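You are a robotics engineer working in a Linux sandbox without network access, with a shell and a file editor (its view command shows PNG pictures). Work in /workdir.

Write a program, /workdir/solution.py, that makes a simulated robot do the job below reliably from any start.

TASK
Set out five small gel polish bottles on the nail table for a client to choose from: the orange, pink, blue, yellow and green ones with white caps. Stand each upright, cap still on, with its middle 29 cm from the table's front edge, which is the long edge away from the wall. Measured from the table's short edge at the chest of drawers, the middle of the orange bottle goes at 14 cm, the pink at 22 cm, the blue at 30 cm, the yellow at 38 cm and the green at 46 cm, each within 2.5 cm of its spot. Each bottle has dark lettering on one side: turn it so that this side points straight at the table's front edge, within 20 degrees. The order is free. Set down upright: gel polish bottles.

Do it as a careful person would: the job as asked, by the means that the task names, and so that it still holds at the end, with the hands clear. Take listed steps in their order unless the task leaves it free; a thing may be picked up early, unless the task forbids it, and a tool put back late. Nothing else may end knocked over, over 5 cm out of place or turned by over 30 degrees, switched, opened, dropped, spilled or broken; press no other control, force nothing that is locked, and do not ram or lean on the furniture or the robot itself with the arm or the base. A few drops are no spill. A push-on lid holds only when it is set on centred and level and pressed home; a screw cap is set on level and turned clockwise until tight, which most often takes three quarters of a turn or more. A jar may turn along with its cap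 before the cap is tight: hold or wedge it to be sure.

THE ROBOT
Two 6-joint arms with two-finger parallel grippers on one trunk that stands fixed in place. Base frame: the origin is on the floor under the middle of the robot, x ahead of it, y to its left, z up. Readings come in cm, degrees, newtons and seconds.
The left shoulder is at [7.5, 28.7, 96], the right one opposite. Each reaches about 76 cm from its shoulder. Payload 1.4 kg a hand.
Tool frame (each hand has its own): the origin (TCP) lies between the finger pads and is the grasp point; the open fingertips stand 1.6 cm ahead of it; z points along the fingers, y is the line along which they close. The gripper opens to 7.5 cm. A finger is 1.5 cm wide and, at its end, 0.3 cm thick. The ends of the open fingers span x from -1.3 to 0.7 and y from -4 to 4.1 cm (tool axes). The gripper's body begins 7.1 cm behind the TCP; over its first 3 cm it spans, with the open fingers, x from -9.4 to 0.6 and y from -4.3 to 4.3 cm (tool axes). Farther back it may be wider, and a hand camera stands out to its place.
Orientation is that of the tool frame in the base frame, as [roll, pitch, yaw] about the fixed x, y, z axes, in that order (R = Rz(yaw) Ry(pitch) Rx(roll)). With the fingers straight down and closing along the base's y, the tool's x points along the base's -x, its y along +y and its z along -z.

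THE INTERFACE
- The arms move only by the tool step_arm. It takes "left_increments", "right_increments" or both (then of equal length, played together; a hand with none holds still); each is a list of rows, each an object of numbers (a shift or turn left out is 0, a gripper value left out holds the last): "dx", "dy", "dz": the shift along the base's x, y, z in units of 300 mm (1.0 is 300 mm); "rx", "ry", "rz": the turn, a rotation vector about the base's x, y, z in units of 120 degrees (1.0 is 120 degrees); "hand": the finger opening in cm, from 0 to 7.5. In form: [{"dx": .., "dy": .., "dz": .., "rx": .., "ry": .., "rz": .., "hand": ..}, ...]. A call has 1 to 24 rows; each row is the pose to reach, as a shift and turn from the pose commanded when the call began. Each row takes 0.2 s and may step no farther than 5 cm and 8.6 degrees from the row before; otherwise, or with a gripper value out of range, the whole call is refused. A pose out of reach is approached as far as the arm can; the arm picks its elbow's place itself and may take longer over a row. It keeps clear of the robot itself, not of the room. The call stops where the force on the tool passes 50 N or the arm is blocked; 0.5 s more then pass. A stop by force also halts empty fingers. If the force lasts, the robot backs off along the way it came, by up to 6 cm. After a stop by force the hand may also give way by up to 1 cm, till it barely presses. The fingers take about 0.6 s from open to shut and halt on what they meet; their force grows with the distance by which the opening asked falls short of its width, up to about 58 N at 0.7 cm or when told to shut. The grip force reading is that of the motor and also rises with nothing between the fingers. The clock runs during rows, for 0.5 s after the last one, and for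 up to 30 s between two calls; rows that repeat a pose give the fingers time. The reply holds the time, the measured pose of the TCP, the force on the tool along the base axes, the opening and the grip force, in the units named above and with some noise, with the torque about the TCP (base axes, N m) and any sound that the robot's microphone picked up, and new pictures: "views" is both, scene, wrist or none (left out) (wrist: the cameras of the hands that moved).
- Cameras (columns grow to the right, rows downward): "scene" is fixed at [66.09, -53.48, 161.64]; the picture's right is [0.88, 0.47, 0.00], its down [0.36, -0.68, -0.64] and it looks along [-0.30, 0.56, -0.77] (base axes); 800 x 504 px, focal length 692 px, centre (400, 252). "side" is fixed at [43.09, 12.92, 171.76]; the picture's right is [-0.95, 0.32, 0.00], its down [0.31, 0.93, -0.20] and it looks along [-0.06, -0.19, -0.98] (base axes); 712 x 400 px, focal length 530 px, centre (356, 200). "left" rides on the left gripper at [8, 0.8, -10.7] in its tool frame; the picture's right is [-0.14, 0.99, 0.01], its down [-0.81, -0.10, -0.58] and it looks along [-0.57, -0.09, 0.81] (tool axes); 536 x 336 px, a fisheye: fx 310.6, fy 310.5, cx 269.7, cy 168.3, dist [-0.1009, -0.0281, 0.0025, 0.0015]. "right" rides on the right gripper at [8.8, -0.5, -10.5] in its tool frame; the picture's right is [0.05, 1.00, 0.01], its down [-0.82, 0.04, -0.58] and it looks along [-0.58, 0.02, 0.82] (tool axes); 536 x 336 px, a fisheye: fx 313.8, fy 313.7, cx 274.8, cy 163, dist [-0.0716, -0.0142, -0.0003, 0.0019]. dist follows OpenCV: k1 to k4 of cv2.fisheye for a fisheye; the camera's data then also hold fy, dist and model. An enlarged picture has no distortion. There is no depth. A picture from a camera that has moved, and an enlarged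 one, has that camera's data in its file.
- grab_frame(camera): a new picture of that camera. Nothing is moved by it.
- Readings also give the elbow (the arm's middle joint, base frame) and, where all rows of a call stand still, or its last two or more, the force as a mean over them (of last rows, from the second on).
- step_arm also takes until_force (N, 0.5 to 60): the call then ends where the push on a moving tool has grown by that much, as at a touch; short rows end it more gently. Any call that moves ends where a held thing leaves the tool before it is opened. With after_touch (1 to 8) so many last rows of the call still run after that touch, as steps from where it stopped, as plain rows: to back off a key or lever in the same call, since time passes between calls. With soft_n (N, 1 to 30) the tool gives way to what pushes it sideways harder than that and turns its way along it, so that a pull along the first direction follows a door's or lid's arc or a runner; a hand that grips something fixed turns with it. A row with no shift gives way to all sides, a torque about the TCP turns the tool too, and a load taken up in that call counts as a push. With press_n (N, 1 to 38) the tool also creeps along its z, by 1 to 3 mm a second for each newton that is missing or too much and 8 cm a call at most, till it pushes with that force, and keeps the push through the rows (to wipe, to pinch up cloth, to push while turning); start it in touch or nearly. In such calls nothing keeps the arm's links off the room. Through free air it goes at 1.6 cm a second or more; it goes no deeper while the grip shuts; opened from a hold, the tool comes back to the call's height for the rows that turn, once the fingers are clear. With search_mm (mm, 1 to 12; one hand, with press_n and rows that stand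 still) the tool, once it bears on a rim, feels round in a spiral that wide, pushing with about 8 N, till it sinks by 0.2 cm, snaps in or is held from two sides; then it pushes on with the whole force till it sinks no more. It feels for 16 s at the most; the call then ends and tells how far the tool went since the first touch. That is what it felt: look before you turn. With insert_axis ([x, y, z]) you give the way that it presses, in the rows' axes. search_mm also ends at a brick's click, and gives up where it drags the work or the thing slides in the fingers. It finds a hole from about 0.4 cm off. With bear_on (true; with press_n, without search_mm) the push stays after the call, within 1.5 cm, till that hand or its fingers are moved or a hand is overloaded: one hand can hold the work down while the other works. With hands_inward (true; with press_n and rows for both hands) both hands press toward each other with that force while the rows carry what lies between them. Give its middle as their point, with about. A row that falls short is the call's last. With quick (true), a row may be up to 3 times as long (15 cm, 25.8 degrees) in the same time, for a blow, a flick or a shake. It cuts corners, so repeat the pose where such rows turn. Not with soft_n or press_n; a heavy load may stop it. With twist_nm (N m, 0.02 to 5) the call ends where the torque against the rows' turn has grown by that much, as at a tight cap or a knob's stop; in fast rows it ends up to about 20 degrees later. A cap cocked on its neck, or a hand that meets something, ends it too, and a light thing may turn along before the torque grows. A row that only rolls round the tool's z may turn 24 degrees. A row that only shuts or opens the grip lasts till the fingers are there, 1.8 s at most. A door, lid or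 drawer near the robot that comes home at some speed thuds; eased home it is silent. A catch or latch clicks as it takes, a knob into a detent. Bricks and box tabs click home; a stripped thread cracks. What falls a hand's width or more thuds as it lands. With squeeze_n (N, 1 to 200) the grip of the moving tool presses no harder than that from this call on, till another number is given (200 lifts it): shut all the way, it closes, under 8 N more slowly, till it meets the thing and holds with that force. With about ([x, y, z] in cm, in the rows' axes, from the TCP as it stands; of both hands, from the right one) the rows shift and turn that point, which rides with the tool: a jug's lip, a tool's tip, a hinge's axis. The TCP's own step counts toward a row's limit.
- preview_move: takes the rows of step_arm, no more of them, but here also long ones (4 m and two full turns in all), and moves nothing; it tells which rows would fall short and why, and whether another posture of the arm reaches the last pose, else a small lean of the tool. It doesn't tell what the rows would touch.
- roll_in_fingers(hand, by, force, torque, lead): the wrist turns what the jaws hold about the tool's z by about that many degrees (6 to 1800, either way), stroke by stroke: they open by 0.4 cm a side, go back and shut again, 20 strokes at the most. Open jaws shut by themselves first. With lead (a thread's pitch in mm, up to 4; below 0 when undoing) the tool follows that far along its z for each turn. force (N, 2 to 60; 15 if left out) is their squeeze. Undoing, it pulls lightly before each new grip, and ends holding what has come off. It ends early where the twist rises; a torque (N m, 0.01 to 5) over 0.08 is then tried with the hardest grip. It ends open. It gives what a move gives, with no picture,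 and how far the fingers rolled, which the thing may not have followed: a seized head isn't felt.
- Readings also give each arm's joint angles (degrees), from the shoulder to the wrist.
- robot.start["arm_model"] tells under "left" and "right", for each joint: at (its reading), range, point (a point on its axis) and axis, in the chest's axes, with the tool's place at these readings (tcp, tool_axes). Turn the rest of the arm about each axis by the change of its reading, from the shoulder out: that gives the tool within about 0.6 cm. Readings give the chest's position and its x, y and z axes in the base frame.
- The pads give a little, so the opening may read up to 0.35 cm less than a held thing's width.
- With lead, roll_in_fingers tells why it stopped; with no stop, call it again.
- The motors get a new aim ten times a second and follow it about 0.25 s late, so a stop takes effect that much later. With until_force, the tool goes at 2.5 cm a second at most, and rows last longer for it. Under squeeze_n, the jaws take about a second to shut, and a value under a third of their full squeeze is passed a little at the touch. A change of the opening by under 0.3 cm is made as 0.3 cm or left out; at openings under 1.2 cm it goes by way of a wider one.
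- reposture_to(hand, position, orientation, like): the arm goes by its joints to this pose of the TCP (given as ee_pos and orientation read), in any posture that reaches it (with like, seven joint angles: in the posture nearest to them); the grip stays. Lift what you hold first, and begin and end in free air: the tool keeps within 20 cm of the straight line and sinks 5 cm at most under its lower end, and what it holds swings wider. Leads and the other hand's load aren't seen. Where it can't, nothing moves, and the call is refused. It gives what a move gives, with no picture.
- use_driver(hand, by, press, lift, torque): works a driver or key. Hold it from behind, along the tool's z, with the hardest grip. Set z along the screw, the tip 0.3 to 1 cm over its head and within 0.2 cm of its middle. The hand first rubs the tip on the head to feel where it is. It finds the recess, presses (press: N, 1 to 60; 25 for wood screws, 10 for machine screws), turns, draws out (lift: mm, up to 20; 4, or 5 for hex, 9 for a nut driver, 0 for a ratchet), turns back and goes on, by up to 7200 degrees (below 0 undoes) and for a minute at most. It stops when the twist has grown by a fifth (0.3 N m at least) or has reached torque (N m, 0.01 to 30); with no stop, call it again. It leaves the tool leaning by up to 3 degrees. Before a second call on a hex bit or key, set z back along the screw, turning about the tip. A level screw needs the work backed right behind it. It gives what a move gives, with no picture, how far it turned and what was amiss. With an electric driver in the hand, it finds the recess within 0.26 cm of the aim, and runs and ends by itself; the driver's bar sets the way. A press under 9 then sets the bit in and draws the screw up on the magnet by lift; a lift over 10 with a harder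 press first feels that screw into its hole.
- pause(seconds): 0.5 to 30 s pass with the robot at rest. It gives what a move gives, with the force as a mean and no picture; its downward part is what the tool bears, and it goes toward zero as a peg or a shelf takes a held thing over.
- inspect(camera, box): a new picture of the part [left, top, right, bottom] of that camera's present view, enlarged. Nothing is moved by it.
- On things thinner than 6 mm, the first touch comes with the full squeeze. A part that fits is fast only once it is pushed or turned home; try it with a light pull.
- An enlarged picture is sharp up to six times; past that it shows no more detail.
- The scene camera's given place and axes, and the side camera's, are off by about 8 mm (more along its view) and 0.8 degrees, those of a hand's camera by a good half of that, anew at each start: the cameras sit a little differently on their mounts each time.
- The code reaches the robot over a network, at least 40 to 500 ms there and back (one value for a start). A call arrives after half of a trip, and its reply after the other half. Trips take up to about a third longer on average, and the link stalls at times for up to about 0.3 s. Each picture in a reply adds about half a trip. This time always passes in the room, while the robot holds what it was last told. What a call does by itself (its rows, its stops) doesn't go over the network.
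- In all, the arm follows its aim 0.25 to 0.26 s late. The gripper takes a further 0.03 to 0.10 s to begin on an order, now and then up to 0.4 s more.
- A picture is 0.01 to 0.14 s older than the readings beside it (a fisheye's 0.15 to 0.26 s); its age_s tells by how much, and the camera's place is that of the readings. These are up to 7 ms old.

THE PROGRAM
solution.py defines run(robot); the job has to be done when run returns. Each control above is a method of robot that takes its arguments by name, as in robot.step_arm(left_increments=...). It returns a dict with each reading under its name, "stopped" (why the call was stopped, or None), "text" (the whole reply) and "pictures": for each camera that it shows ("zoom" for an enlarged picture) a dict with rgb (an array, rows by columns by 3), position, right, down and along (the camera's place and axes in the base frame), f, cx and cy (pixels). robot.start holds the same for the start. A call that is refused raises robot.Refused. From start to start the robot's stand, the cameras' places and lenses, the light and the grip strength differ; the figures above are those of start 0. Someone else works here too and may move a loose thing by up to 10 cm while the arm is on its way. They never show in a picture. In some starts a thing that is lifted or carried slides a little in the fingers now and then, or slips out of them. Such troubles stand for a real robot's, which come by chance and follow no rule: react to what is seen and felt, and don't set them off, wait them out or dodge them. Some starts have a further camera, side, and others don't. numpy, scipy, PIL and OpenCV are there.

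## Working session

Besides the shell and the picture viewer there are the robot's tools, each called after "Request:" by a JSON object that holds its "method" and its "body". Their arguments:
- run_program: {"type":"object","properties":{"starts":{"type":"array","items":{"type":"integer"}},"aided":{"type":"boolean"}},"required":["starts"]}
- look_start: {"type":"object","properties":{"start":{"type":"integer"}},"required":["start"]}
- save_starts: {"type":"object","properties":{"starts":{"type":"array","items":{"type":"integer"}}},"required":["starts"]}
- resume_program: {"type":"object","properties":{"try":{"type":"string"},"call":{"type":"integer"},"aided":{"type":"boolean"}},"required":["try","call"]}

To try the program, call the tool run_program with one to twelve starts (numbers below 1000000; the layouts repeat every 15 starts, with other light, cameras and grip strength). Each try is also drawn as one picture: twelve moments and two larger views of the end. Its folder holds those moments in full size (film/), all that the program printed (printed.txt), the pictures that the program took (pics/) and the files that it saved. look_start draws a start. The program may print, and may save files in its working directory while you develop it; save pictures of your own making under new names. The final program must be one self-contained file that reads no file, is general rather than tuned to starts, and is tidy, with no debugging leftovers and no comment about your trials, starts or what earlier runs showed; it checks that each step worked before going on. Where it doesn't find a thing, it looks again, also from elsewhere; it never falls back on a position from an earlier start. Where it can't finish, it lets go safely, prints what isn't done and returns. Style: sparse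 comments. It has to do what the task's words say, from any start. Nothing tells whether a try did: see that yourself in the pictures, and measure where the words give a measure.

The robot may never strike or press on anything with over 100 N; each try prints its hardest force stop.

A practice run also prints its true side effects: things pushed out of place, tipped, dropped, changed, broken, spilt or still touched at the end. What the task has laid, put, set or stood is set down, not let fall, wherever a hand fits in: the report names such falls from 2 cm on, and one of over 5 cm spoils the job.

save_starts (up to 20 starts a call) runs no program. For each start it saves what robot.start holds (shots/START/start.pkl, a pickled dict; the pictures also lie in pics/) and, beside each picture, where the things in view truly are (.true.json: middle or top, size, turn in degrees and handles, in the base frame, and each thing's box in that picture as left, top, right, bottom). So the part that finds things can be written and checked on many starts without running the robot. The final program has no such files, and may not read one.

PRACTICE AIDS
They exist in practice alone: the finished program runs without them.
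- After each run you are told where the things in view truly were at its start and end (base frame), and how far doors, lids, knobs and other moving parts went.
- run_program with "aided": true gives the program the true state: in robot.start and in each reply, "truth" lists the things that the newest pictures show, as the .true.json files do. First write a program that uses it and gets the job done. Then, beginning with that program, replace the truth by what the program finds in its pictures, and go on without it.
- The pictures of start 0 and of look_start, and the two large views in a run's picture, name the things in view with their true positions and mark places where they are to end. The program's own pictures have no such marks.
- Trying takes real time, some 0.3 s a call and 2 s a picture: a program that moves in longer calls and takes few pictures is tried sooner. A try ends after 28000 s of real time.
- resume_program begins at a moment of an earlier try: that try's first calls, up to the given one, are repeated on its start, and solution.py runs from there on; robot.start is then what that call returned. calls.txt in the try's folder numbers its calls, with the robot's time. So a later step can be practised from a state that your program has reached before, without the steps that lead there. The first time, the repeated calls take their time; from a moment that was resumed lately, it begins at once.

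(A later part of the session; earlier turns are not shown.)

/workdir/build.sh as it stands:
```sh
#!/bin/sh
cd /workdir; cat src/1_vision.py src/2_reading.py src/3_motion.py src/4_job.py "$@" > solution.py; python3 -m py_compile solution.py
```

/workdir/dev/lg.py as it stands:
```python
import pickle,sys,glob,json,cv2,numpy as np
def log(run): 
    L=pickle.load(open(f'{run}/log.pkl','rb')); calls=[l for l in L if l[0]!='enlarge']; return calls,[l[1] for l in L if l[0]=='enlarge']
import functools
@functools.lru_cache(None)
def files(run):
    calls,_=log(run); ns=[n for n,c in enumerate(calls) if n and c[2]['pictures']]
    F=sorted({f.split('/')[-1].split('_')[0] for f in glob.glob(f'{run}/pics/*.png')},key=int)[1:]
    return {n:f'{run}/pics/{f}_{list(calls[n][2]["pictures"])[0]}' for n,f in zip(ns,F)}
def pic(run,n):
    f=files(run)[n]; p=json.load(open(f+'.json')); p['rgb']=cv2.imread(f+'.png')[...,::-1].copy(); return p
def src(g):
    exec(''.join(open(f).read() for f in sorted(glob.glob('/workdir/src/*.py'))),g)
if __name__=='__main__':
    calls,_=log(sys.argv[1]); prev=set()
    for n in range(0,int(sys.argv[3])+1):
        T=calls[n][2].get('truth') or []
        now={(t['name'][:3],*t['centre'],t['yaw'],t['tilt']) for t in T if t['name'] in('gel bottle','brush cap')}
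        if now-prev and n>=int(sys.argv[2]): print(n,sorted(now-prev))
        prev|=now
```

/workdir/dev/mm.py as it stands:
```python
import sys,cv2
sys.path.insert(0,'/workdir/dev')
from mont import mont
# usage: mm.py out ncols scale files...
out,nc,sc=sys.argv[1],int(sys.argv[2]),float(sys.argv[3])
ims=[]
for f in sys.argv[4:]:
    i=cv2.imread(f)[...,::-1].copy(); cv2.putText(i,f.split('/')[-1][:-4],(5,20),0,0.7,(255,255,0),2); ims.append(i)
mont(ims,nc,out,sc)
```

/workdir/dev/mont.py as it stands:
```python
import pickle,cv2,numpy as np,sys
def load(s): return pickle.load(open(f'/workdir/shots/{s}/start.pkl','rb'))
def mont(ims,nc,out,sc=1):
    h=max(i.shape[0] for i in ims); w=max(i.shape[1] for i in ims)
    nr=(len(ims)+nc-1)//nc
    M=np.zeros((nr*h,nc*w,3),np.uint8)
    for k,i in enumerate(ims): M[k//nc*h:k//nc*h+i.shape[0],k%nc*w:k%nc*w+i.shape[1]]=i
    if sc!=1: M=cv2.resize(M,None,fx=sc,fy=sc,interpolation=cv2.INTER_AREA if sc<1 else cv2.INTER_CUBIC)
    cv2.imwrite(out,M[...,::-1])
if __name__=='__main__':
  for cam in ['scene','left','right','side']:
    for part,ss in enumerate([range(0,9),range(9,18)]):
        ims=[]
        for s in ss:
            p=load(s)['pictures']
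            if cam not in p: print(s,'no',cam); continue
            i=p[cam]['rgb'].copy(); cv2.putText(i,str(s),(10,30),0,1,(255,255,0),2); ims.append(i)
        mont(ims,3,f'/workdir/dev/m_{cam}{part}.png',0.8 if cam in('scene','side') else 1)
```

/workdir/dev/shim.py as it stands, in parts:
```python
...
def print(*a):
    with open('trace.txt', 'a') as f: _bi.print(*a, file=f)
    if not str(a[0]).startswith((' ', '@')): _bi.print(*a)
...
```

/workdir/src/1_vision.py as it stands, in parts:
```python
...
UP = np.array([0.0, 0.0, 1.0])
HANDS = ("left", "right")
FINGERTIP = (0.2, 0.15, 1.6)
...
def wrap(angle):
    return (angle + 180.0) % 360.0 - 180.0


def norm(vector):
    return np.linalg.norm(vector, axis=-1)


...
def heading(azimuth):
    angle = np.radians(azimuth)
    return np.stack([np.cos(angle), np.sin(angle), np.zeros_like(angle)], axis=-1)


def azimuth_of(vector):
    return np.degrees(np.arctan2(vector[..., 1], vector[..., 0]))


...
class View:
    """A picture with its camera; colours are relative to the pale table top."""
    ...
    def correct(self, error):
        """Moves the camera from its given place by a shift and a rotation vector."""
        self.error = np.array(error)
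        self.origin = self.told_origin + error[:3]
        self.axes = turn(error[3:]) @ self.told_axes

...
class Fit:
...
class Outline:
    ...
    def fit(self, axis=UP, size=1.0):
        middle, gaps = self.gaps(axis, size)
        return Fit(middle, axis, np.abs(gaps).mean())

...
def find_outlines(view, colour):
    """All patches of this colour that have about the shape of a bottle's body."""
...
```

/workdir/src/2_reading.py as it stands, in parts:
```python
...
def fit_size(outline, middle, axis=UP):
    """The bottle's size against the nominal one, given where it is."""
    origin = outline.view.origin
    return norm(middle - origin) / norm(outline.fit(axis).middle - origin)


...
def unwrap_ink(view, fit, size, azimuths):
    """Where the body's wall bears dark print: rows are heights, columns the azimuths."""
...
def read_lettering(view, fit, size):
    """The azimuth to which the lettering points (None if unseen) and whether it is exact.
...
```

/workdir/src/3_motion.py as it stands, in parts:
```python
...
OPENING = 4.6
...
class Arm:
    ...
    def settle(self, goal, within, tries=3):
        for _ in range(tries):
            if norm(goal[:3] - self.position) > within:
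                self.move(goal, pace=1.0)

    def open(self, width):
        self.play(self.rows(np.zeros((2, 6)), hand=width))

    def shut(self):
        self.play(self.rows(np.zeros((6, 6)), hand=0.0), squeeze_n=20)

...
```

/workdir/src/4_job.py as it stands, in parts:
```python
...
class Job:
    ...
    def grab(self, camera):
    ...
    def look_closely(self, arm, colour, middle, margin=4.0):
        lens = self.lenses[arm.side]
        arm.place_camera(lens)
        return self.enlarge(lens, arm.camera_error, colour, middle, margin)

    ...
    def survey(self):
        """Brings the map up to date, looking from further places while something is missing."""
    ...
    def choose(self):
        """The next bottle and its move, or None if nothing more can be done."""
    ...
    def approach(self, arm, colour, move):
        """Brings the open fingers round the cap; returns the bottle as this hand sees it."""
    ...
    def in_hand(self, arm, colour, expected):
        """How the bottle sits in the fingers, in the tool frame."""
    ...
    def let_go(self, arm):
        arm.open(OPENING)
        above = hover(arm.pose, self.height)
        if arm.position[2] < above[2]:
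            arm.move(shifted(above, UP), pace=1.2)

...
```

```bash
cd /workdir && sed -n 111,260p runs/007_start2/trace.txt | cut -c1-170 | grep -v camera_shift
```

```text
@99 enlarge: right orange [ 48.9  -13.28  79.6 ] off [ 0.03 -0.   -0.53] misfit 0.026 True (0.0s)
@99 in_hand: [2.23 0.07 3.87] [-0.4   0.01 -0.92] 0.024 (0.0s)
   #100 131.8 r d [ 0.04 -0.06 -0.35] [49.21, -13.47, 83.78] [-179.8, 24.7, 176.5] F [-3.5, -0.4, -0.3] 1.26 17.0 
   #101 133.2 r d [ 0.05 -0.01 -0.35] [49.34, -13.46, 83.54] [-179.8, 24.8, 176.4] F [-3.4, 0.0, 0.3] 1.26 17.4 
   #102 134.6 r d [-0.03 -0.01 -0.35] [49.63, -13.48, 83.43] [179.7, 25.5, 176.0] F [-0.4, 0.1, 0.4] 1.26 17.2 
   #103 135.9 r d [-0.2  -0.   -0.35] [49.63, -13.44, 83.26] [179.6, 25.8, 176.0] F [2.0, 0.9, 2.0] 1.26 17.0 
   #104 137.3 r d [-0.2  -0.02 -0.35] [49.64, -13.32, 83.21] [179.6, 25.9, 176.1] F [-1.9, -0.5, 4.0] 1.26 17.0 
   #105 138.8 r d [-0.21 -0.1  -0.35] [49.9, -13.41, 83.22] [179.3, 26.4, 175.9] F [-0.2, 0.9, 1.7] 1.25 16.1 
   #106 140.1 r d [0. 0. 0.] [49.42, -13.58, 82.56] [-179.9, 25.1, 176.2] F [0.4, 0.0, 1.6] 4.54 0.1 
   #107 142.3 r d [-1.5   0.1   5.84] [47.26, -13.84, 86.86] [-179.0, 23.0, 176.8] F [0.6, -0.5, -1.8] 4.54 0.2 
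@108 enlarge: right orange [ 49.5  -12.88  78.74] off [-0.12  0.39 -0.03] misfit 0.044 True (0.0s)
@108 read_lettering: 175 True rel -12 (0.0s)
   #109 144.2 r d [-2.    0.13  4.54] [45.33, -13.63, 91.49] [-179.7, 23.2, 176.7] F [0.5, -1.1, -0.8] 4.54 0.1 
   #110 146.6 r d [-18.33 -13.37  11.11] [27.18, -26.78, 103.35] [179.4, 18.9, -155.8] F [2.3, 0.5, 1.7] 4.54 0.0 
@114 survey: [ 18.48 -26.69  76.58] -4.0 size 1.017 orange[28.82 15.02] -1 pink[15.03 23.  ] -69 blue[17. 31.] -55 yellow[29.26 37.15] -3 green[28.73 46.09] -1 purple[17.
   #115 preview every row is in reach
@115 choose: blue right [ 37.61   3.05  82.24 -15.    25.  ] [49.5   1.21 82.24 40.35 25.  ] 1.3 [0. 0. 0.] 0.9 (0.2s)
   #116 151.1 r d [0. 0. 0.] [27.18, -26.79, 103.35] [179.4, 18.8, -155.9] F [2.5, 1.4, 2.0] 4.54 0.1 
   #117 153.9 r d [  8.98  30.23 -11.97] [35.8, 3.39, 91.72] [179.3, 24.7, 165.4] F [-2.8, -4.8, -1.1] 4.54 0.0 
   #118 155.5 r d [ 0.36  0.05 -4.34] [36.35, 3.66, 87.72] [179.4, 25.2, 164.9] F [0.0, 0.0, 2.1] 4.54 0.1 
@120 enlarge: right blue [38.19  4.24 78.67] off [0.59 1.19 0.29] misfit 0.058 True (0.0s)
   #121 158.7 r d [ 1.84  0.58 -5.19] [37.9, 4.08, 82.16] [-179.3, 24.8, 164.9] F [-3.4, -4.0, 0.1] 4.54 0.1 
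   #122 160.1 r d [0.29 0.16 0.37] [38.32, 4.3, 82.5] [-179.8, 25.1, 165.1] F [-2.9, -3.1, 0.0] 4.54 0.1 
@123 enlarge: right blue [38.23  3.91 78.72] off [ 0.04 -0.32  0.05] misfit 0.052 True (0.0s)
   #124 161.9 r d [-0.09 -0.39  0.08] [38.37, 3.85, 82.01] [-179.4, 25.0, 165.1] F [1.9, 4.0, 0.6] 4.54 0.1 
   #125 163.4 r d [-0.14  0.06  0.57] [38.25, 3.77, 82.31] [-179.7, 25.0, 164.9] F [2.4, 3.5, -1.2] 4.54 0.0 
   #126 164.8 r d [-0.02  0.14  0.27] [38.25, 3.86, 82.52] [-180.0, 25.0, 165.2] F [2.1, 4.4, -0.7] 4.54 0.0 
@127 enlarge: right blue [38.22  3.93 78.83] off [-0.01  0.01  0.12] misfit 0.052 True (0.0s)
   #128 169.3 r d [0. 0. 0.] [38.19, 3.88, 82.68] [-179.9, 24.9, 165.3] F [-1.7, -1.8, -0.3] 1.57 16.2 
@129 enlarge: right blue [38.14  4.06 78.94] off [-0.08  0.13  0.11] misfit 0.040 True (0.0s)
@129 in_hand: [1.57 0.18 3.48] [-0.51 -0.03 -0.86] 0.018 (0.0s)
   #130 171.2 r d [0.  0.  1.3] [38.02, 3.65, 83.24] [-178.9, 24.4, 165.7] F [0.4, 0.1, -2.0] 1.57 16.6 
   #131 173.1 r d [0.17 0.23 0.74] [38.24, 4.11, 84.48] [179.2, 25.2, 165.0] F [0.6, 2.2, -1.2] 1.47 15.9 
   #132 174.5 r d [-0.05 -0.23 -0.5 ] [38.31, 3.95, 84.34] [179.2, 25.2, 164.9] F [2.4, 3.0, -0.7] 1.47 17.0 
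   #133 176.1 r d [ 2.91 -0.49 -0.18] [41.08, 3.37, 84.69] [179.8, 25.6, 178.7] F [-3.0, -3.0, -0.6] 1.47 16.7 
   #134 177.9 r d [ 3.06 -0.41 -0.71] [44.27, 3.04, 84.28] [180.0, 24.8, -167.2] F [-4.6, -4.0, 0.4] 1.47 16.5 
   #135 179.5 r d [ 2.91 -0.5  -0.15] [47.39, 2.78, 84.33] [-179.9, 25.4, -153.5] F [-6.9, -4.2, -0.7] 1.47 16.7 
   #136 181.1 r d [ 2.7  -0.74 -0.35] [50.19, 2.13, 84.34] [180.0, 25.9, -139.5] F [-5.9, -4.3, 0.0] 1.47 16.6 
@137 enlarge: right blue [50.5   2.57 79.13] off [ 0.34  0.23 -1.39] misfit 0.029 True (0.0s)
@137 in_hand: [1.71 0.15 5.1 ] [-0.51 -0.01 -0.86] 0.020 (0.0s)
   #138 183.0 r d [-0.32 -0.26 -0.35] [50.18, 2.15, 84.33] [-179.9, 25.8, -139.5] F [-0.4, -0.1, 1.8] 1.47 16.1 
   #139 184.4 r d [-0.32 -0.27 -0.35] [50.18, 2.08, 84.31] [179.8, 26.2, -139.6] F [3.5, 3.7, 5.2] 1.47 16.6 
   #140 186.1 r d [0. 0. 0.] [50.18, 2.21, 84.29] [179.9, 26.4, -139.5] F [3.5, 2.7, 0.2] 4.58 0.1 
   #141 188.0 r d [-1.14 -0.98  4.09] [48.41, 0.57, 86.06] [179.8, 25.8, -139.8] F [4.7, 4.1, -1.7] 4.58 0.0 
@142 enlarge: right blue [50.71  2.82 79.13] off [0.09 0.14 0.16] misfit 0.033 True (0.0s)
@142 read_lettering: -176 True rel -44 (0.0s)
   #143 189.8 r d [-1.53 -1.29  5.32] [46.59, -0.89, 91.2] [179.8, 25.1, -139.8] F [3.5, 3.7, -1.3] 4.58 0.1 
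   #144 192.6 r d [-19.59 -26.11  11.38] [27.37, -27.09, 103.5] [-179.3, 19.1, -154.7] F [1.8, 0.5, 2.8] 4.58 0.1 
@148 survey: [ 18.49 -26.68  76.58] -4.0 size 1.017 orange[28.82 15.01] -1 pink[15.02 22.98] -69 blue[29.34 30.43] 8 yellow[29.26 37.15] -3 green[28.73 46.08] -1 purple[1
   #149 preview every row is in reach
@149 choose: pink right [ 35.08  -4.8   82.25 -30.    25.  ] [48.96 -6.76 82.25 39.39 25.  ] 1.3 [0. 0. 0.] 0.9 (0.2s)
   #150 197.1 r d [0. 0. 0.] [27.37, -27.1, 103.5] [-179.3, 19.1, -154.6] F [1.7, 0.1, 1.6] 4.58 0.0 
   #151 200.1 r d [  6.41  23.05 -12.12] [33.53, -4.08, 91.32] [179.0, 24.7, 149.8] F [-1.9, -1.6, -0.3] 4.58 0.1 
   #152 201.5 r d [ 0.25  0.03 -3.94] [33.92, -3.83, 87.79] [179.8, 25.0, 149.9] F [0.0, -0.3, 0.8] 4.58 0.3 
@154 enlarge: right pink [35.54 -3.69 78.6 ] off [0.46 1.11 0.22] misfit 0.056 True (0.0s)
   #155 204.7 r d [ 1.62  0.14 -5.32] [35.42, -3.44, 82.6] [179.6, 25.2, 149.5] F [-1.0, -0.3, 1.9] 4.58 0.1 
   #156 206.1 r d [ 0.12 -0.25 -0.13] [35.58, -3.78, 82.36] [180.0, 25.1, 149.9] F [-2.7, -2.3, 1.5] 4.58 0.1 
@157 enlarge: right pink [35.57 -4.06 78.68] off [ 0.03 -0.37  0.08] misfit 0.047 True (0.0s)
   #158 210.9 r d [0. 0. 0.] [35.71, -3.79, 82.3] [-179.6, 25.2, 150.3] F [-1.9, -2.5, 1.9] 1.63 16.4 
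@159 enlarge: right pink [35.8  -3.7  78.77] off [0.23 0.36 0.09] misfit 0.034 False (0.0s)
@159 in_hand: [1.42 0.18 3.31] [-0.49 -0.04 -0.87] 0.004 (0.0s)
   #160 212.8 r d [0.  0.  1.3] [35.25, -4.26, 82.41] [-178.1, 24.8, 150.9] F [0.6, 1.0, -2.7] 1.63 15.7 
   #161 214.7 r d [0.46 0.47 1.19] [35.77, -3.81, 83.71] [-179.8, 25.1, 150.2] F [-0.9, 0.0, -1.3] 1.47 16.4 
   #162 216.5 r d [ 3.44 -0.48 -0.05] [39.12, -4.31, 83.96] [179.5, 25.0, 167.2] F [-0.7, 0.5, -0.2] 1.47 16.6 
   #163 218.3 r d [ 3.53 -0.46 -0.36] [42.65, -4.75, 84.04] [179.7, 25.4, -175.3] F [-2.5, -1.1, 0.1] 1.47 16.9 
   #164 220.1 r d [ 3.47 -0.5  -0.22] [46.31, -5.07, 83.98] [179.7, 25.4, -158.0] F [-2.4, -0.7, 0.5] 1.47 16.5 
   #165 221.9 r d [ 3.27 -0.68 -0.38] [49.73, -5.62, 83.83] [-180.0, 25.8, -140.9] F [-5.3, -2.5, 1.1] 1.47 16.9 
@166 enlarge: right pink [49.51 -5.56 79.08] off [-0.23 -0.18 -1.15] misfit 0.030 True (0.0s)
@166 in_hand: [2.06 0.21 4.47] [-0.54 -0.01 -0.84] 0.019 (0.0s)
   #167 223.8 r d [-0.04 -0.06 -0.35] [49.76, -5.64, 83.82] [179.8, 25.7, -140.8] F [-3.6, -1.8, 0.4] 1.47 16.8 
   #168 225.2 r d [-0.05 -0.04 -0.35] [49.81, -5.53, 83.77] [179.9, 25.4, -140.5] F [-3.7, -1.5, 2.7] 1.47 16.3 
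   #169 227.0 r d [0. 0. 0.] [49.79, -5.51, 83.87] [179.9, 25.5, -140.5] F [1.1, 0.8, 0.4] 4.58 0.0 
   #170 228.8 r d [-1.16 -0.95  4.51] [48.24, -6.76, 86.53] [179.6, 23.5, -140.8] F [3.6, 2.1, -1.6] 4.58 0.0 
@171 enlarge: right pink [49.81 -5.32 78.95] off [0.09 0.01 0.1 ] misfit 0.031 True (0.0s)
@171 read_lettering: 176 False rel -51 (0.0s)
   #172 230.6 r d [-1.55 -1.27  4.85] [46.6, -8.0, 91.57] [-180.0, 23.5, -140.3] F [7.1, 3.9, -0.8] 4.58 0.0 
   #173 233.2 r d [-19.6  -19.    11.01] [27.42, -27.05, 103.16] [-179.2, 18.3, -154.9] F [2.6, 1.4, 1.3] 4.58 0.1 
@178 enlarge: right pink [48.93 -6.14 78.46] off [0.05 0.18 0.02] misfit 0.021 True (0.0s)
@178 read_lettering: 178 False rel -43 (0.0s)
@179 enlarge: left pink [48.86 -6.15 78.69] off [-0.01  0.17  0.25] misfit 0.016 True (0.0s)
@179 read_lettering: 171 True rel 41 (0.0s)
@179 survey: [ 18.55 -26.65  76.64] -4.0 size 1.017 orange[28.79 15.  ] -1 pink[28.85 22.38] -5 blue[29.32 30.41] 8 yellow[29.25 37.12] -3 green[28.72 46.06] -1 purple[17
All five bottles stand on their spots with the lettering to the front.
```

```bash
cd /workdir && python3 dev/an.py q runs/006_start0 runs/007_*
```

```text
6_start0 67 r h 0.0 -0.1 1.1 -0.1 -0.1 -0.1 -0.1 -0.1 -0.1 | w 1.58 1.43 | tilt 5 jump [-1.31 -0.4  -1.87]
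7_start2 91 r h 0.0 0.0 0.8 1.5 0.8 0.8 0.8 0.5 0.2 0.1 -0.1 -0.1 0.0 | w 1.33 1.28 1.26 1.25 | tilt 4 jump [-0.48 -0.17 -0.66]
7_start2 128 r h 0.0 0.5 0.2 0.1 0.5 0.0 0.0 0.0 0.0 0.0 | w 1.57 1.47 | tilt 3 jump [ 0.    0.13 -0.02]
7_start2 158 r h 0.0 0.0 0.1 0.2 0.3 0.1 -0.1 -0.1 -0.1 | w 1.63 1.47 | tilt 4 jump [-0.02  0.02  0.1 ]
7_start7 159 r h 0.0 0.0 0.4 0.5 0.8 1.3 0.5 0.4 0.0 0.0 0.0 | w 1.62 1.51 | tilt 1 jump [0.07 0.04 0.08]
40 pick(fwd,left,up) place(..) change(xyz) release
median [-0.4  -0.2  -3.45 -0.42 -0.14 -3.43 -0.17  0.03 -0.01  0.    0.    0.  ]
std [0.55 0.39 0.43 0.33 0.4  0.63 0.31 0.47 0.5  0.07 0.06 0.05]
```

```bash
cd /workdir && cat > dev/wid.py <<'E'
import re,sys,numpy as np
out=[]
for run in sys.argv[1:]:
    L=open(run+'/trace.txt').read().split('\n'); size=float(re.findall(r'size (\S+)','\n'.join(L))[-1]); w=None; first=False
    for l in L:
        m=re.match(r'\s+#(\d+) \S+ (\w) d .*\] (\S+) (\S+) ?$',l)
        if m:
            nw=float(m[3]); first=first or (w and w>3 and nw<2.5); w=nw; side=m[2]; pitch=float(re.findall(r'\[([^\]]*)\]',l)[2].split(',')[1])
        if 'in_hand' in l and first:
            first=False
            a,b=[np.array(x.split(),float) for x in re.findall(r'\[([^\]]*)\]',l)]
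            t=np.radians(pitch)
            out.append((round(a[0]*np.cos(t)-a[2]*np.sin(t),2),round(a[0]*np.sin(t)+a[2]*np.cos(t),2),round(w/size,3),a[1],side,run[-8:],pitch,round(np.degrees(np.arctan2(-b[0],-b[2])),1)))
for o in sorted(out): print(*o)
E
python3 dev/wid.py runs/007_*; grep -h camera_shift runs/007_*/trace.txt | awk '{print $3,$4,$5,$6,$7,$8}' | cut -c1-40 | sort | uniq -c | head -0
for r in runs/007_*; do echo $r; grep camera_shift $r/trace.txt | sed 's/.*shift: //; s/(0.*//' | sort | awk '!s[$1 substr($2,1,1)]++' | tr '\n' ';'; echo; done
```

```text
-0.49 3.74 1.591 -0.17 l 7_start4 24.7 30.2
-0.26 3.46 1.591 0.12 r 7_start7 34.9 38.1
-0.22 3.57 1.634 0.16 r 7_start6 30.4 34.8
-0.21 3.68 1.603 0.1 l 7_start2 24.6 26.8
-0.19 3.47 1.597 0.17 r 7_start1 40.0 41.3
-0.18 3.61 1.591 0.1 r 7_start7 25.1 26.8
-0.18 3.61 1.614 0.05 r 7_start5 25.2 28.1
-0.18 3.72 1.605 -0.06 l 7_start6 24.7 29.4
-0.16 3.6 1.605 0.16 r 7_start6 29.8 34.8
-0.16 3.67 1.605 0.15 r 7_start6 24.6 28.6
-0.15 3.91 1.584 -0.07 l 7_start5 29.9 34.8
-0.13 3.83 1.537 -0.09 l 7_start1 24.8 28.6
-0.13 3.93 1.576 0.14 r 7_start6 25.4 31.9
-0.12 3.6 1.603 0.18 r 7_start2 25.2 29.4
-0.12 3.79 1.584 0.01 r 7_start5 24.6 28.6
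-0.12 3.82 1.525 0.25 l 7_start5 24.9 28.6
-0.07 4.05 1.584 -0.11 l 7_start5 25.2 31.5
-0.05 3.84 1.562 -0.13 l 7_start7 24.9 29.4
-0.04 3.82 1.544 0.18 r 7_start2 24.9 30.7
0.01 3.74 1.483 -0.37 l 7_start4 24.7 29.4
0.05 3.78 1.483 0.07 r 7_start7 25.3 29.4
0.05 3.88 1.518 0.15 r 7_start6 29.9 32.7
0.09 3.67 1.483 0.11 r 7_start7 34.7 37.3
0.09 4.04 1.465 0.06 l 7_start2 24.9 30.2
0.12 3.97 1.483 -0.19 l 7_start4 25.2 30.2
0.17 4.01 1.43 0.01 l 7_start6 25.3 29.9
0.21 3.77 1.488 0.19 r 7_start6 30.3 34.0
0.23 3.78 1.434 -0.4 l 7_start4 45.0 48.7
0.25 3.86 1.377 0.01 r 7_start1 29.9 31.9
0.26 3.62 1.454 -0.31 r 7_start4 34.9 35.3
0.28 3.78 1.407 -0.01 r 7_start1 34.9 35.6
0.35 3.94 1.377 -0.07 l 7_start1 50.1 46.2
0.35 3.97 1.308 0.07 r 7_start2 25.2 25.5
0.36 3.78 1.377 -0.05 l 7_start1 35.2 34.8
0.52 3.8 1.356 -0.06 l 7_start7 35.3 36.1
runs/007_start1
left 4.58 [-0.85 -0.07 -0.47] ;left 7.5 [-0.83 -0.13 -0.46] ;right 4.58 [-0.33 -0.06  0.24] ;right 7.5 [-0.39 -0.07  0.34] ;
runs/007_start2
left 4.59 [-0.92  0.23  0.42] ;left 7.5 [-0.95  0.25  0.41] ;right 4.54 [-0.58 -0.21  0.12] ;right 7.5 [-0.54 -0.21  0.08] ;
runs/007_start4
left 4.56 [ 0.56  0.37 -0.92] ;left 7.5 None ;right 4.59 None ;right 7.5 None ;
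runs/007_start5
left 4.58 [-0.3  -0.19  0.9 ] ;left 7.49 None ;right 4.61 [-0.19 -0.01 -0.43] ;right 7.49 None ;
runs/007_start6
left 4.59 [-0.11  0.55 -0.3 ] ;left 7.5 [-0.17  0.57 -0.25] ;right 4.56 [-0.53 -0.21  0.44] ;right 7.5 [-0.49 -0.21  0.37] ;
runs/007_start7
left 4.56 [-0.71 -0.    0.19] ;left 7.51 [-0.65  0.    0.12] ;right 4.62 [-0.75 -0.    0.41] ;right 7.51 [-0.79  0.02  0.4 ] ;
```

```bash
cd /workdir && ls runs/003_start0/pics/*.png runs/002_start0/pics/*.png | tr '\n' ' '; ls runs/007_start2/film; for f in runs/003_start0/pics/*zoom.json; do python3 -c "
import json,sys; p=json.load(open('$f')); print('$f'[-14:],p['position'],round(p['f']))"; done
```

```text
runs/002_start0/pics/000_left.png runs/002_start0/pics/000_right.png runs/002_start0/pics/000_scene.png runs/002_start0/pics/000_side.png runs/002_start0/pics/001_zoom.png runs/002_start0/pics/002_zoom.png runs/002_start0/pics/003_zoom.png runs/002_start0/pics/004_zoom.png runs/002_start0/pics/005_zoom.png runs/002_start0/pics/006_zoom.png runs/002_start0/pics/007_zoom.png runs/002_start0/pics/008_zoom.png runs/002_start0/pics/009_left.png runs/002_start0/pics/012_left.png runs/002_start0/pics/012_scene.png runs/003_start0/pics/000_left.png runs/003_start0/pics/000_right.png runs/003_start0/pics/000_scene.png runs/003_start0/pics/000_side.png runs/003_start0/pics/002_zoom.png runs/003_start0/pics/004_zoom.png runs/003_start0/pics/007_left.png runs/003_start0/pics/008_zoom.png runs/003_start0/pics/011_left.png runs/003_start0/pics/012_zoom.png runs/003_start0/pics/013_zoom.png runs/003_start0/pics/014_left.png runs/003_start0/pics/016_zoom.png runs/003_start0/pics/017_zoom.png runs/003_start0/pics/023_zoom.png runs/003_start0/pics/026_zoom.png runs/003_start0/pics/039_zoom.png runs/003_start0/pics/043_zoom.png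 runs/003_start0/pics/047_zoom.png runs/003_start0/pics/050_zoom.png runs/003_start0/pics/052_right.png runs/003_start0/pics/054_zoom.png runs/003_start0/pics/056_right.png runs/003_start0/pics/057_zoom.png runs/003_start0/pics/058_zoom.png runs/003_start0/pics/060_right.png runs/003_start0/pics/061_zoom.png runs/003_start0/pics/063_zoom.png runs/003_start0/pics/069_zoom.png runs/003_start0/pics/072_zoom.png runs/003_start0/pics/085_zoom.png runs/003_start0/pics/089_zoom.png 00_0s.png
01_17s.png
02_31s.png
03_56s.png
04_65s.png
05_87s.png
06_102s.png
07_127s.png
08_147s.png
09_174s.png
10_202s.png
11_237s.png
/002_zoom.json [18.2, 8.96, 112.97] 531
/004_zoom.json [18.2, 8.96, 112.97] 531
/008_zoom.json [29.82, 1.92, 91.42] 755
/012_zoom.json [31.68, 2.82, 86.75] 637
/013_zoom.json [66.09, -53.48, 161.64] 2908
/016_zoom.json [31.59, 2.94, 86.72] 639
/017_zoom.json [66.09, -53.48, 161.64] 2908
/023_zoom.json [66.09, -53.48, 161.64] 2908
/026_zoom.json [66.09, -53.48, 161.64] 2908
/039_zoom.json [66.09, -53.48, 161.64] 2908
/043_zoom.json [66.09, -53.48, 161.64] 2908
/047_zoom.json [17.27, -47.3, 109.06] 545
/050_zoom.json [17.28, -47.29, 109.06] 545
/054_zoom.json [40.0, -22.74, 91.23] 788
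/057_zoom.json [40.31, -21.08, 86.17] 675
/058_zoom.json [66.09, -53.48, 161.64] 2908
/061_zoom.json [40.32, -21.04, 86.14] 675
/063_zoom.json [66.09, -53.48, 161.64] 2908
/069_zoom.json [66.09, -53.48, 161.64] 2908
/072_zoom.json [66.09, -53.48, 161.64] 2908
/085_zoom.json [66.09, -53.48, 161.64] 2908
/089_zoom.json [66.09, -53.48, 161.64] 2908
```

```bash
cd /workdir
python3 dev/mm.py dev/v.png 3 0.7 runs/003_start0/pics/{013,017,058,063,016,061}_zoom.png
```

```text
(no output)
```

View /workdir/dev/v.png

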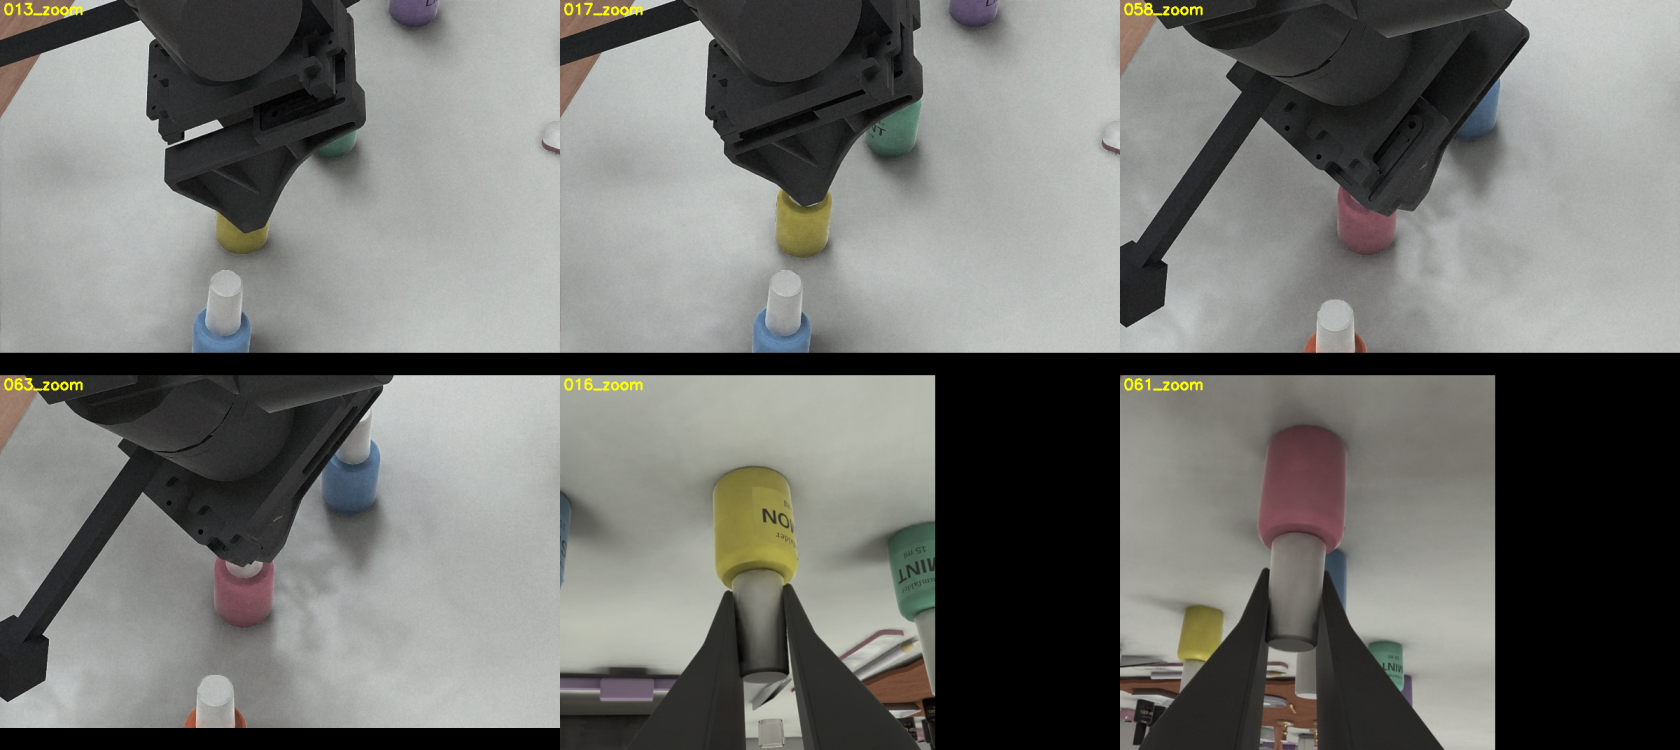

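```bash
cd /workdir
cat > dev/exp_grip.py <<'E'
def _work(self):
    self.survey()
    colour, move = self.choose(); arm = self.arms[move.side]
    seen = self.approach(arm, colour, move); middle = seen.middle; az = move.pick[3]
    for off in (0.3, 0.6, 0.9, 1.2, 1.5, 1.8):
        g = move.pick.copy(); g[:3] = middle + 3.8 * UP - off * heading(az)
        arm.move(g, pace=1.0); arm.settle(g, 0.12, 4)
        arm.shut()
        h = self.in_hand(arm, colour, Fit((middle - arm.position) @ arm.axes, UP @ arm.axes, 0))
        d = arm.axes @ h.middle
        print('off', off, 'ahead %.2f down %.2f' % (d @ heading(az), -d[2]), 'width', arm.width)
        arm.open(OPENING)
        middle = self.look_closely(arm, colour, middle).fit(UP, self.size).middle
    self.let_go(arm)
    for c in HANDS: self.grab(c)
Job.work = _work
Job.report = lambda s: None
E
./build.sh dev/shim.py dev/exp_grip.py; grep -n "blue" runs/007_start6/trace.txt | grep -v survey | cut -c1-150 | head -30; grep -n "read_lettering" runs/007_start6/trace.txt | cut -c1-80 | tr '\n' ';'
```

```text
11:@10 enlarge: left blue [39.52  1.88 79.61] off [0.13 0.   0.07] misfit 0.020 True (0.0s)
165:@148 choose: blue right [ 39.39   1.83  83.55 -15.    30.  ] [51.07 -0.48 83.55 39.76 30.  ] 1.3 [0. 0. 0.] 1.0 (0.1s)
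169:@153 enlarge: right blue [40.18  2.3  79.87] off [0.79 0.47 0.23] misfit 0.037 True (0.0s)
171:@155 enlarge: right blue [40.17  2.15 79.94] off [-0.01 -0.15  0.07] misfit 0.031 True (0.0s)
173:@157 enlarge: right blue [40.23  2.48 79.94] off [0.06 0.33 0.01] misfit 0.031 True (0.0s)
181:@164 enlarge: right blue [51.91  0.34 81.39] off [-0.02 -0.08  0.08] misfit 0.027 True (0.0s)
191:@173 enlarge: right blue [52.22  0.42 79.86] off [ 0.08 -0.11  0.07] misfit 0.030 True (0.0s)
197:@180 enlarge: right blue [51.86  0.21 79.63] off [0.11 0.28 0.01] misfit 0.020 False (0.0s)
198:@181 enlarge: scene blue [51.66 -0.85 78.74] off [-0.1  -0.78 -0.88] misfit 0.084 True (0.0s)
199:@182 enlarge: side blue [51.93  0.24 77.82] off [ 0.18  0.31 -1.79] misfit 0.009 True (0.0s)
203:@183 choose: blue right [51.75 -0.07 83.53 55.   30.  ] [42.09  0.3  83.53 -8.   30.  ] 1.3 [-0. -0.  0.] 0.8 (0.5s)
207:@188 enlarge: right blue [51.83  0.72 79.76] off [0.07 0.79 0.14] misfit 0.036 True (0.0s)
212:@192 enlarge: right blue [51.91  0.64 79.87] off [ 0.08 -0.08  0.12] misfit 0.029 True (0.0s)
215:@194 enlarge: right blue [51.81  0.74 79.85] off [-0.1   0.1  -0.03] misfit 0.029 True (0.0s)
223:@201 enlarge: right blue [41.97  1.06 81.03] off [-0.08 -0.02  0.05] misfit 0.022 True (0.0s)
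234:@211 enlarge: right blue [42.29  1.85 79.91] off [-0.22  0.27  0.08] misfit 0.034 True (0.0s)
240:@218 enlarge: left blue [41.67  1.26 79.62] off [ 0.18 -0.07 -0.  ] misfit 0.020 True (0.0s)
244:@219 choose: blue right [ 41.49   1.33  83.54 -20.    30.  ] [51.05 -0.5  83.54 40.12 30.  ] 1.3 [0. 0. 0.] 1.1 (0.1s)
248:@224 enlarge: right blue [42.38  1.72 79.83] off [0.88 0.4  0.2 ] misfit 0.037 True (0.0s)
252:@228 enlarge: right blue [42.32  1.58 79.91] off [-0.05 -0.14  0.09] misfit 0.029 True (0.0s)
254:@230 enlarge: right blue [42.47  1.75 79.94] off [0.14 0.17 0.03] misfit 0.032 True (0.0s)
262:@237 enlarge: right blue [51.98  0.09 81.29] off [-0.07 -0.04  0.08] misfit 0.033 True (0.0s)
272:@246 enlarge: right blue [52.46  0.16 79.96] off [ 0.04 -0.15  0.19] misfit 0.030 True (0.0s)
278:@253 enlarge: right blue [52.04 -0.09 79.69] off [0.1  0.25 0.04] misfit 0.016 True (0.0s)
280:@254 enlarge: scene blue [51.88 -0.74 79.16] off [-0.06 -0.4  -0.49] misfit 0.076 True (0.0s)
281:@255 enlarge: side blue [52.12 -0.09 78.05] off [ 0.18  0.26 -1.59] misfit 0.009 True (0.0s)
285:@256 choose: blue right [51.94 -0.34 83.55 30.   30.  ] [51.07 -0.51 83.55 37.79 30.  ] 1.3 [ 0. -0.  0.] 1.1 (0.1s)
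289:@261 enlarge: right blue [52.32  0.43 79.77] off [0.39 0.77 0.12] misfit 0.034 True (0.0s)
293:@264 enlarge: right blue [52.33  0.45 79.81] off [0.01 0.02 0.05] misfit 0.030 True (0.0s)
296:@266 enlarge: right blue [52.22  0.63 79.88] off [-0.11  0.18  0.07] misfit 0.030 True (0.0s)
6:@7 read_lettering: -127 True rel 10 (0.0s);8:@8 read_lettering: False False rel False (0.0s);10:@9 read_lettering: 105 True rel -12 (0.0s);12:@10 read_lettering: 120 True rel -6 (0.0s);14:@11 read_lettering: 126 True rel -8 (0.0s);16:@12 read_lettering: -135 False rel 77 (0.0s);19:@14 read_lettering: False False rel False (0.0s);28:@21 read_lettering: -135 True rel 3 (0.0s);52:@42 read_lettering: 175 True rel 3 (0.0s);86:@74 read_lettering: 174 True rel 3 (0.0s);120:@106 read_lettering: 173 True rel -14 (0.0s);156:@140 read_lettering: 174 False rel -52 (0.0s);162:@147 read_lettering: 172 True rel -44 (0.0s);192:@173 read_lettering: 168 False rel -59 (0.0s);200:@182 read_lettering: False False rel False (0.0s);208:@188 read_lettering: 167 False rel -77 (0.0s);213:@192 read_lettering: 167 False rel -77 (0.0s);235:@211 read_lettering: 108 False rel -76 (0.0s);241:@218 read_lettering: 115 True rel -14 (0.0s);273:@246 read_lettering: 164 False rel -63 (0.0s);279:@253 read_lettering: 167 False rel -57 (0.0s);282:@255 read_lettering: False False rel False (0.0s);290:@261 read_lettering: 165 False rel -54 (0.0s);294:@264 read_lettering: 165 False rel -54 (0.0s);316:@283 read_lettering: 180 True rel -46 (0.0s);
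```

Request:
{"method": "run_program", "body": {"starts": [2], "aided": true}}

```text
start 2: the program ran to its end; ended at 98 s after 74 calls; force stops 0; side effects: none; picture: runs/008_start2/film.png
truly, at the start (base frame, cm): gel bottle middle [37.0, -13.1, 78.9], turned -34.0 degrees; nail table top [69.9, 44.9, 76.7], turned -94.0 degrees; gel bottle middle [35.6, -5.0, 78.9], turned -164.0 degrees; gel bottle middle [38.1, 2.9, 78.9], turned -149.0 degrees; gel bottle middle [36.6, 11.0, 78.9], turned -144.0 degrees; gel bottle middle [39.1, 18.9, 78.9], turned -44.0 degrees; brush cap middle [37.0, -13.1, 80.5], turned -34.0 degrees; brush cap middle [36.6, 11.0, 80.5], turned -144.0 degrees; brush cap middle [35.6, -5.0, 80.5], turned -164.0 degrees; brush cap middle [39.1, 18.9, 80.5], turned -44.0 degrees; brush cap middle [38.1, 2.9, 80.5], turned -149.0 degrees; brush cap middle [40.9, 29.8, 80.5], turned 86.0 degrees; gel bottle middle [40.9, 29.8, 78.9], turned 86.0 degrees; worn emery board middle [58.9, 22.4, 76.9], turned -6.0 degrees; thirty second key middle [64.5, 8.7, 85.4], slid to -0.0 (shut 0.0, open 0.2); sixty second key middle [64.3, 4.7, 85.4], slid to -0.0 (shut 0.0, open 0.2)
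truly, at the end (base frame, cm): gel bottle middle [37.0, -13.1, 78.9], turned -34.0 degrees; nail table top [69.9, 44.9, 76.7], turned -94.0 degrees; gel bottle middle [35.6, -5.0, 78.9], turned -164.0 degrees; gel bottle middle [38.1, 2.9, 78.9], turned -149.0 degrees; gel bottle middle [36.6, 11.0, 78.9], turned -144.0 degrees; gel bottle middle [38.7, 19.5, 78.9], turned -37.0 degrees; brush cap middle [38.7, 19.5, 80.5], turned -37.0 degrees; brush cap middle [36.6, 11.0, 80.5], turned -144.0 degrees; brush cap middle [40.9, 29.8, 80.5], turned 86.0 degrees; brush cap middle [38.1, 2.9, 80.5], turned -149.0 degrees; gel bottle middle [40.9, 29.8, 78.9], turned 86.0 degrees; brush cap middle [35.6, -5.0, 80.5], turned -164.0 degrees; worn emery board middle [58.9, 22.4, 76.9], turned -6.0 degrees; brush cap middle [37.0, -13.1, 80.5], turned -34.0 degrees; wax picker pencil middle [59.6, 25.2, 77.0], turned -3.0 degrees; thirty second key middle [64.5, 8.7, 85.4], slid to -0.0 (shut 0.0, open 0.2)
truly, parts that move: thirty second key slides from 0 (shut) to 2 (open) mm: -0 at the start, -0 to -0 on the way, -0 at the end; sixty second key slides from 0 (shut) to 2 (open) mm: -0 at the start, -0 to -0 on the way, -0 at the end; ninety second key slides from 0 (shut) to 2 (open) mm: -0 at the start, -0 to -0 on the way, -0 at the end; rhinestone wheel cover turns from 0 (shut) to 360 (open) degrees: 141.5 at the start, 141.5 to 141.5 on the way, 141.5 at the end
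off 0.3 ahead 0.31 down 3.70 width 1.63
off 0.6 ahead 0.67 down 3.82 width 1.63
off 0.9 ahead 0.83 down 3.86 width 1.63
off 1.2 ahead 1.38 down 4.03 width 1.63
off 1.5 ahead 2.25 down 4.32 width 1.62
off 1.8 ahead 1.79 down 4.04 width 1.42
```

```bash
cd /workdir; cat > dev/let.py <<'E'
import sys; sys.path.insert(0,'/workdir/dev')
from lg import *; src(globals())
import re
rows=[]
for run in sys.argv[2:]:
    calls,E=log(run); size=float(re.findall(r'size (\S+)',open(run+'/trace.txt').read())[-1])
    for e in E:
        n=e['n']
        if calls[n][0]!='inspect': continue
        v=View(e['camera'],pic(run,n)); v.correct(e['error'])
        O=[o for o in find_outlines(v,e['colour']) if 0.65<fit_size(o,e['middle'])<1.5]
        T=[t for t in calls[n][2]['truth'] if t['name']=='gel bottle']
        if not O or not T: continue
        o=min(O,key=lambda o:norm(o.fit().middle-e['middle'])); f=o.fit(UP,size)
        t=min(T,key=lambda t:norm(np.array(t['centre'])-f.middle))
        if norm(np.array(t['centre'])-f.middle)>4: continue
        true=t['yaw']-90; r=read_lettering(v,f,size); rel=wrap(true-azimuth_of(v.origin-f.middle))
        rows.append((e['camera'] if e['camera'] not in HANDS else 'hand',e['colour'],round(rel),None if r[0] is None else round(wrap(r[0]-true)),r[1],round(norm(v.origin-f.middle)),round(f.misfit,3),o.whole,run[-10:],n))
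pickle.dump(rows,open('/tmp/let.pkl','wb'))
for cam in ('hand','scene','side'):
  for lo,hi in ((0,30),(30,45),(45,60),(60,75),(75,90),(90,110),(110,181)):
    R=[r for r in rows if r[0]==cam and lo<=abs(r[2])<hi]
    if not R: continue
    s=f'{cam} {lo}-{hi} none {sum(r[3] is None for r in R)}'
    for ex in sorted({r[4] for r in R}):
        X=[r[3] for r in R if r[3] is not None and r[4]==ex]
        if X: s+=f' | {ex}: n{len(X)} {min(X)}..{max(X)} sd {np.std(X):.1f}'
    print(s)
if sys.argv[1]=='v':
  for r in rows:
    if (r[3] is None and abs(r[2])<90 and r[0]!='side') or (r[3] is not None and abs(r[3])>7): print(r)
E
python3 dev/let.py v runs/006_start0 runs/007_*
```

```text
hand 0-30 none 0 | False: n2 -7..-6 sd 0.5 | True: n181 -8..5 sd 1.5
hand 30-45 none 0 | False: n3 -10..-10 sd 0.0 | True: n29 -3..2 sd 1.0
hand 45-60 none 0 | False: n28 -29..6 sd 9.3 | True: n2 0..0 sd 0.0
hand 60-75 none 0 | False: n6 -9..1 sd 3.6
hand 75-90 none 0 | False: n6 0..1 sd 0.5
hand 90-110 none 1 | False: n3 -7..6 sd 5.9
hand 110-181 none 4
scene 60-75 none 0 | False: n2 -5..2 sd 3.5
scene 75-90 none 0 | False: n1 8..8 sd 0.0
scene 90-110 none 0 | False: n2 8..10 sd 1.0
scene 110-181 none 3
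side 0-30 none 0 | True: n3 -32..1 sd 13.6
side 30-45 none 1
side 60-75 none 0 | True: n1 -18..-18 sd 0.0
side 75-90 none 2
side 110-181 none 1
('side', 'blue', 26, -19, True, 97, np.float64(0.036), np.True_, '006_start0', 12)
('side', 'pink', 27, -32, True, 128, np.float64(0.029), np.True_, '007_start1', 10)
('scene', 'blue', 89, 8, False, 85, np.float64(0.028), np.True_, '007_start1', 12)
('hand', 'pink', -56, -24, False, 20, np.float64(0.056), np.True_, '007_start2', 154)
('hand', 'green', -21, -8, True, 65, np.float64(0.133), np.True_, '007_start6', 13)
('hand', 'blue', -54, -9, False, 20, np.float64(0.037), np.True_, '007_start6', 153)
('hand', 'blue', -52, -10, False, 15, np.float64(0.031), np.True_, '007_start6', 155)
('hand', 'blue', -54, -10, False, 15, np.float64(0.031), np.True_, '007_start6', 157)
('hand', 'blue', -54, -10, False, 15, np.float64(0.027), np.True_, '007_start6', 164)
('hand', 'blue', -52, -9, False, 19, np.float64(0.03), np.True_, '007_start6', 173)
('scene', 'blue', 91, 10, False, 82, np.float64(0.084), np.True_, '007_start6', 181)
('hand', 'blue', -69, -8, False, 20, np.float64(0.036), np.True_, '007_start6', 188)
('hand', 'blue', -69, -8, False, 14, np.float64(0.029), np.True_, '007_start6', 192)
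('hand', 'blue', -69, -9, False, 15, np.float64(0.029), np.True_, '007_start6', 194)
('hand', 'blue', -69, -9, False, 15, np.float64(0.022), np.True_, '007_start6', 201)
('hand', 'blue', -69, -9, False, 19, np.float64(0.034), np.True_, '007_start6', 211)
('hand', 'blue', -54, -9, False, 20, np.float64(0.037), np.True_, '007_start6', 224)
('hand', 'blue', -53, -10, False, 14, np.float64(0.029), np.True_, '007_start6', 228)
('hand', 'blue', -54, -10, False, 15, np.float64(0.032), np.True_, '007_start6', 230)
('hand', 'blue', -54, -29, False, 15, np.float64(0.033), np.True_, '007_start6', 237)
('hand', 'blue', -52, -10, False, 19, np.float64(0.03), np.True_, '007_start6', 246)
('hand', 'blue', -49, -8, False, 57, np.float64(0.016), np.True_, '007_start6', 253)
('scene', 'blue', 91, 8, False, 82, np.float64(0.076), np.True_, '007_start6', 254)
('hand', 'blue', -44, -10, False, 20, np.float64(0.034), np.True_, '007_start6', 261)
('hand', 'blue', -44, -10, False, 14, np.float64(0.03), np.True_, '007_start6', 264)
('hand', 'blue', -44, -10, False, 14, np.float64(0.03), np.True_, '007_start6', 266)
('hand', 'blue', -45, -27, False, 14, np.float64(0.035), np.True_, '007_start6', 271)
('side', 'blue', 65, -18, True, 89, np.float64(0.04), np.True_, '007_start7', 13)
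```

```bash
cd /workdir; cat > dev/ink.py <<'E'
import sys; sys.path.insert(0,'/workdir/dev')
from lg import *; src(globals()); from mont import mont
import re
ims=[]
for a in sys.argv[1:]:
    run,n=a.split(':'); run='runs/'+run; n=int(n)
    calls,E=log(run); size=float(re.findall(r'size (\S+)',open(run+'/trace.txt').read())[-1]); e=[e for e in E if e['n']==n][0]
    v=View(e['camera'],pic(run,n)); v.correct(e['error'])
    o=min(find_outlines(v,e['colour']),key=lambda o:norm(o.fit().middle-e['middle'])); f=o.fit(UP,size)
    ink=unwrap_ink(v,f,size,azimuth_of(v.origin-f.middle)+np.arange(-74,75.))
    k=cv2.resize(np.clip(255-ink[::-1]*800,0,255).astype(np.uint8),(400,240)); 
    im=np.vstack([cv2.resize(pic(run,n)['rgb'],(400,400)),np.dstack([k]*3)]); cv2.putText(im,a,(5,25),0,0.7,(255,255,0),2); ims.append(im)
mont(ims,min(len(ims),6),'/workdir/dev/v.png',0.7)
E
python3 dev/ink.py 007_start6:10 007_start6:261 007_start6:271 007_start2:154 007_start2:9 007_start6:237
```

```text
(no output)
```

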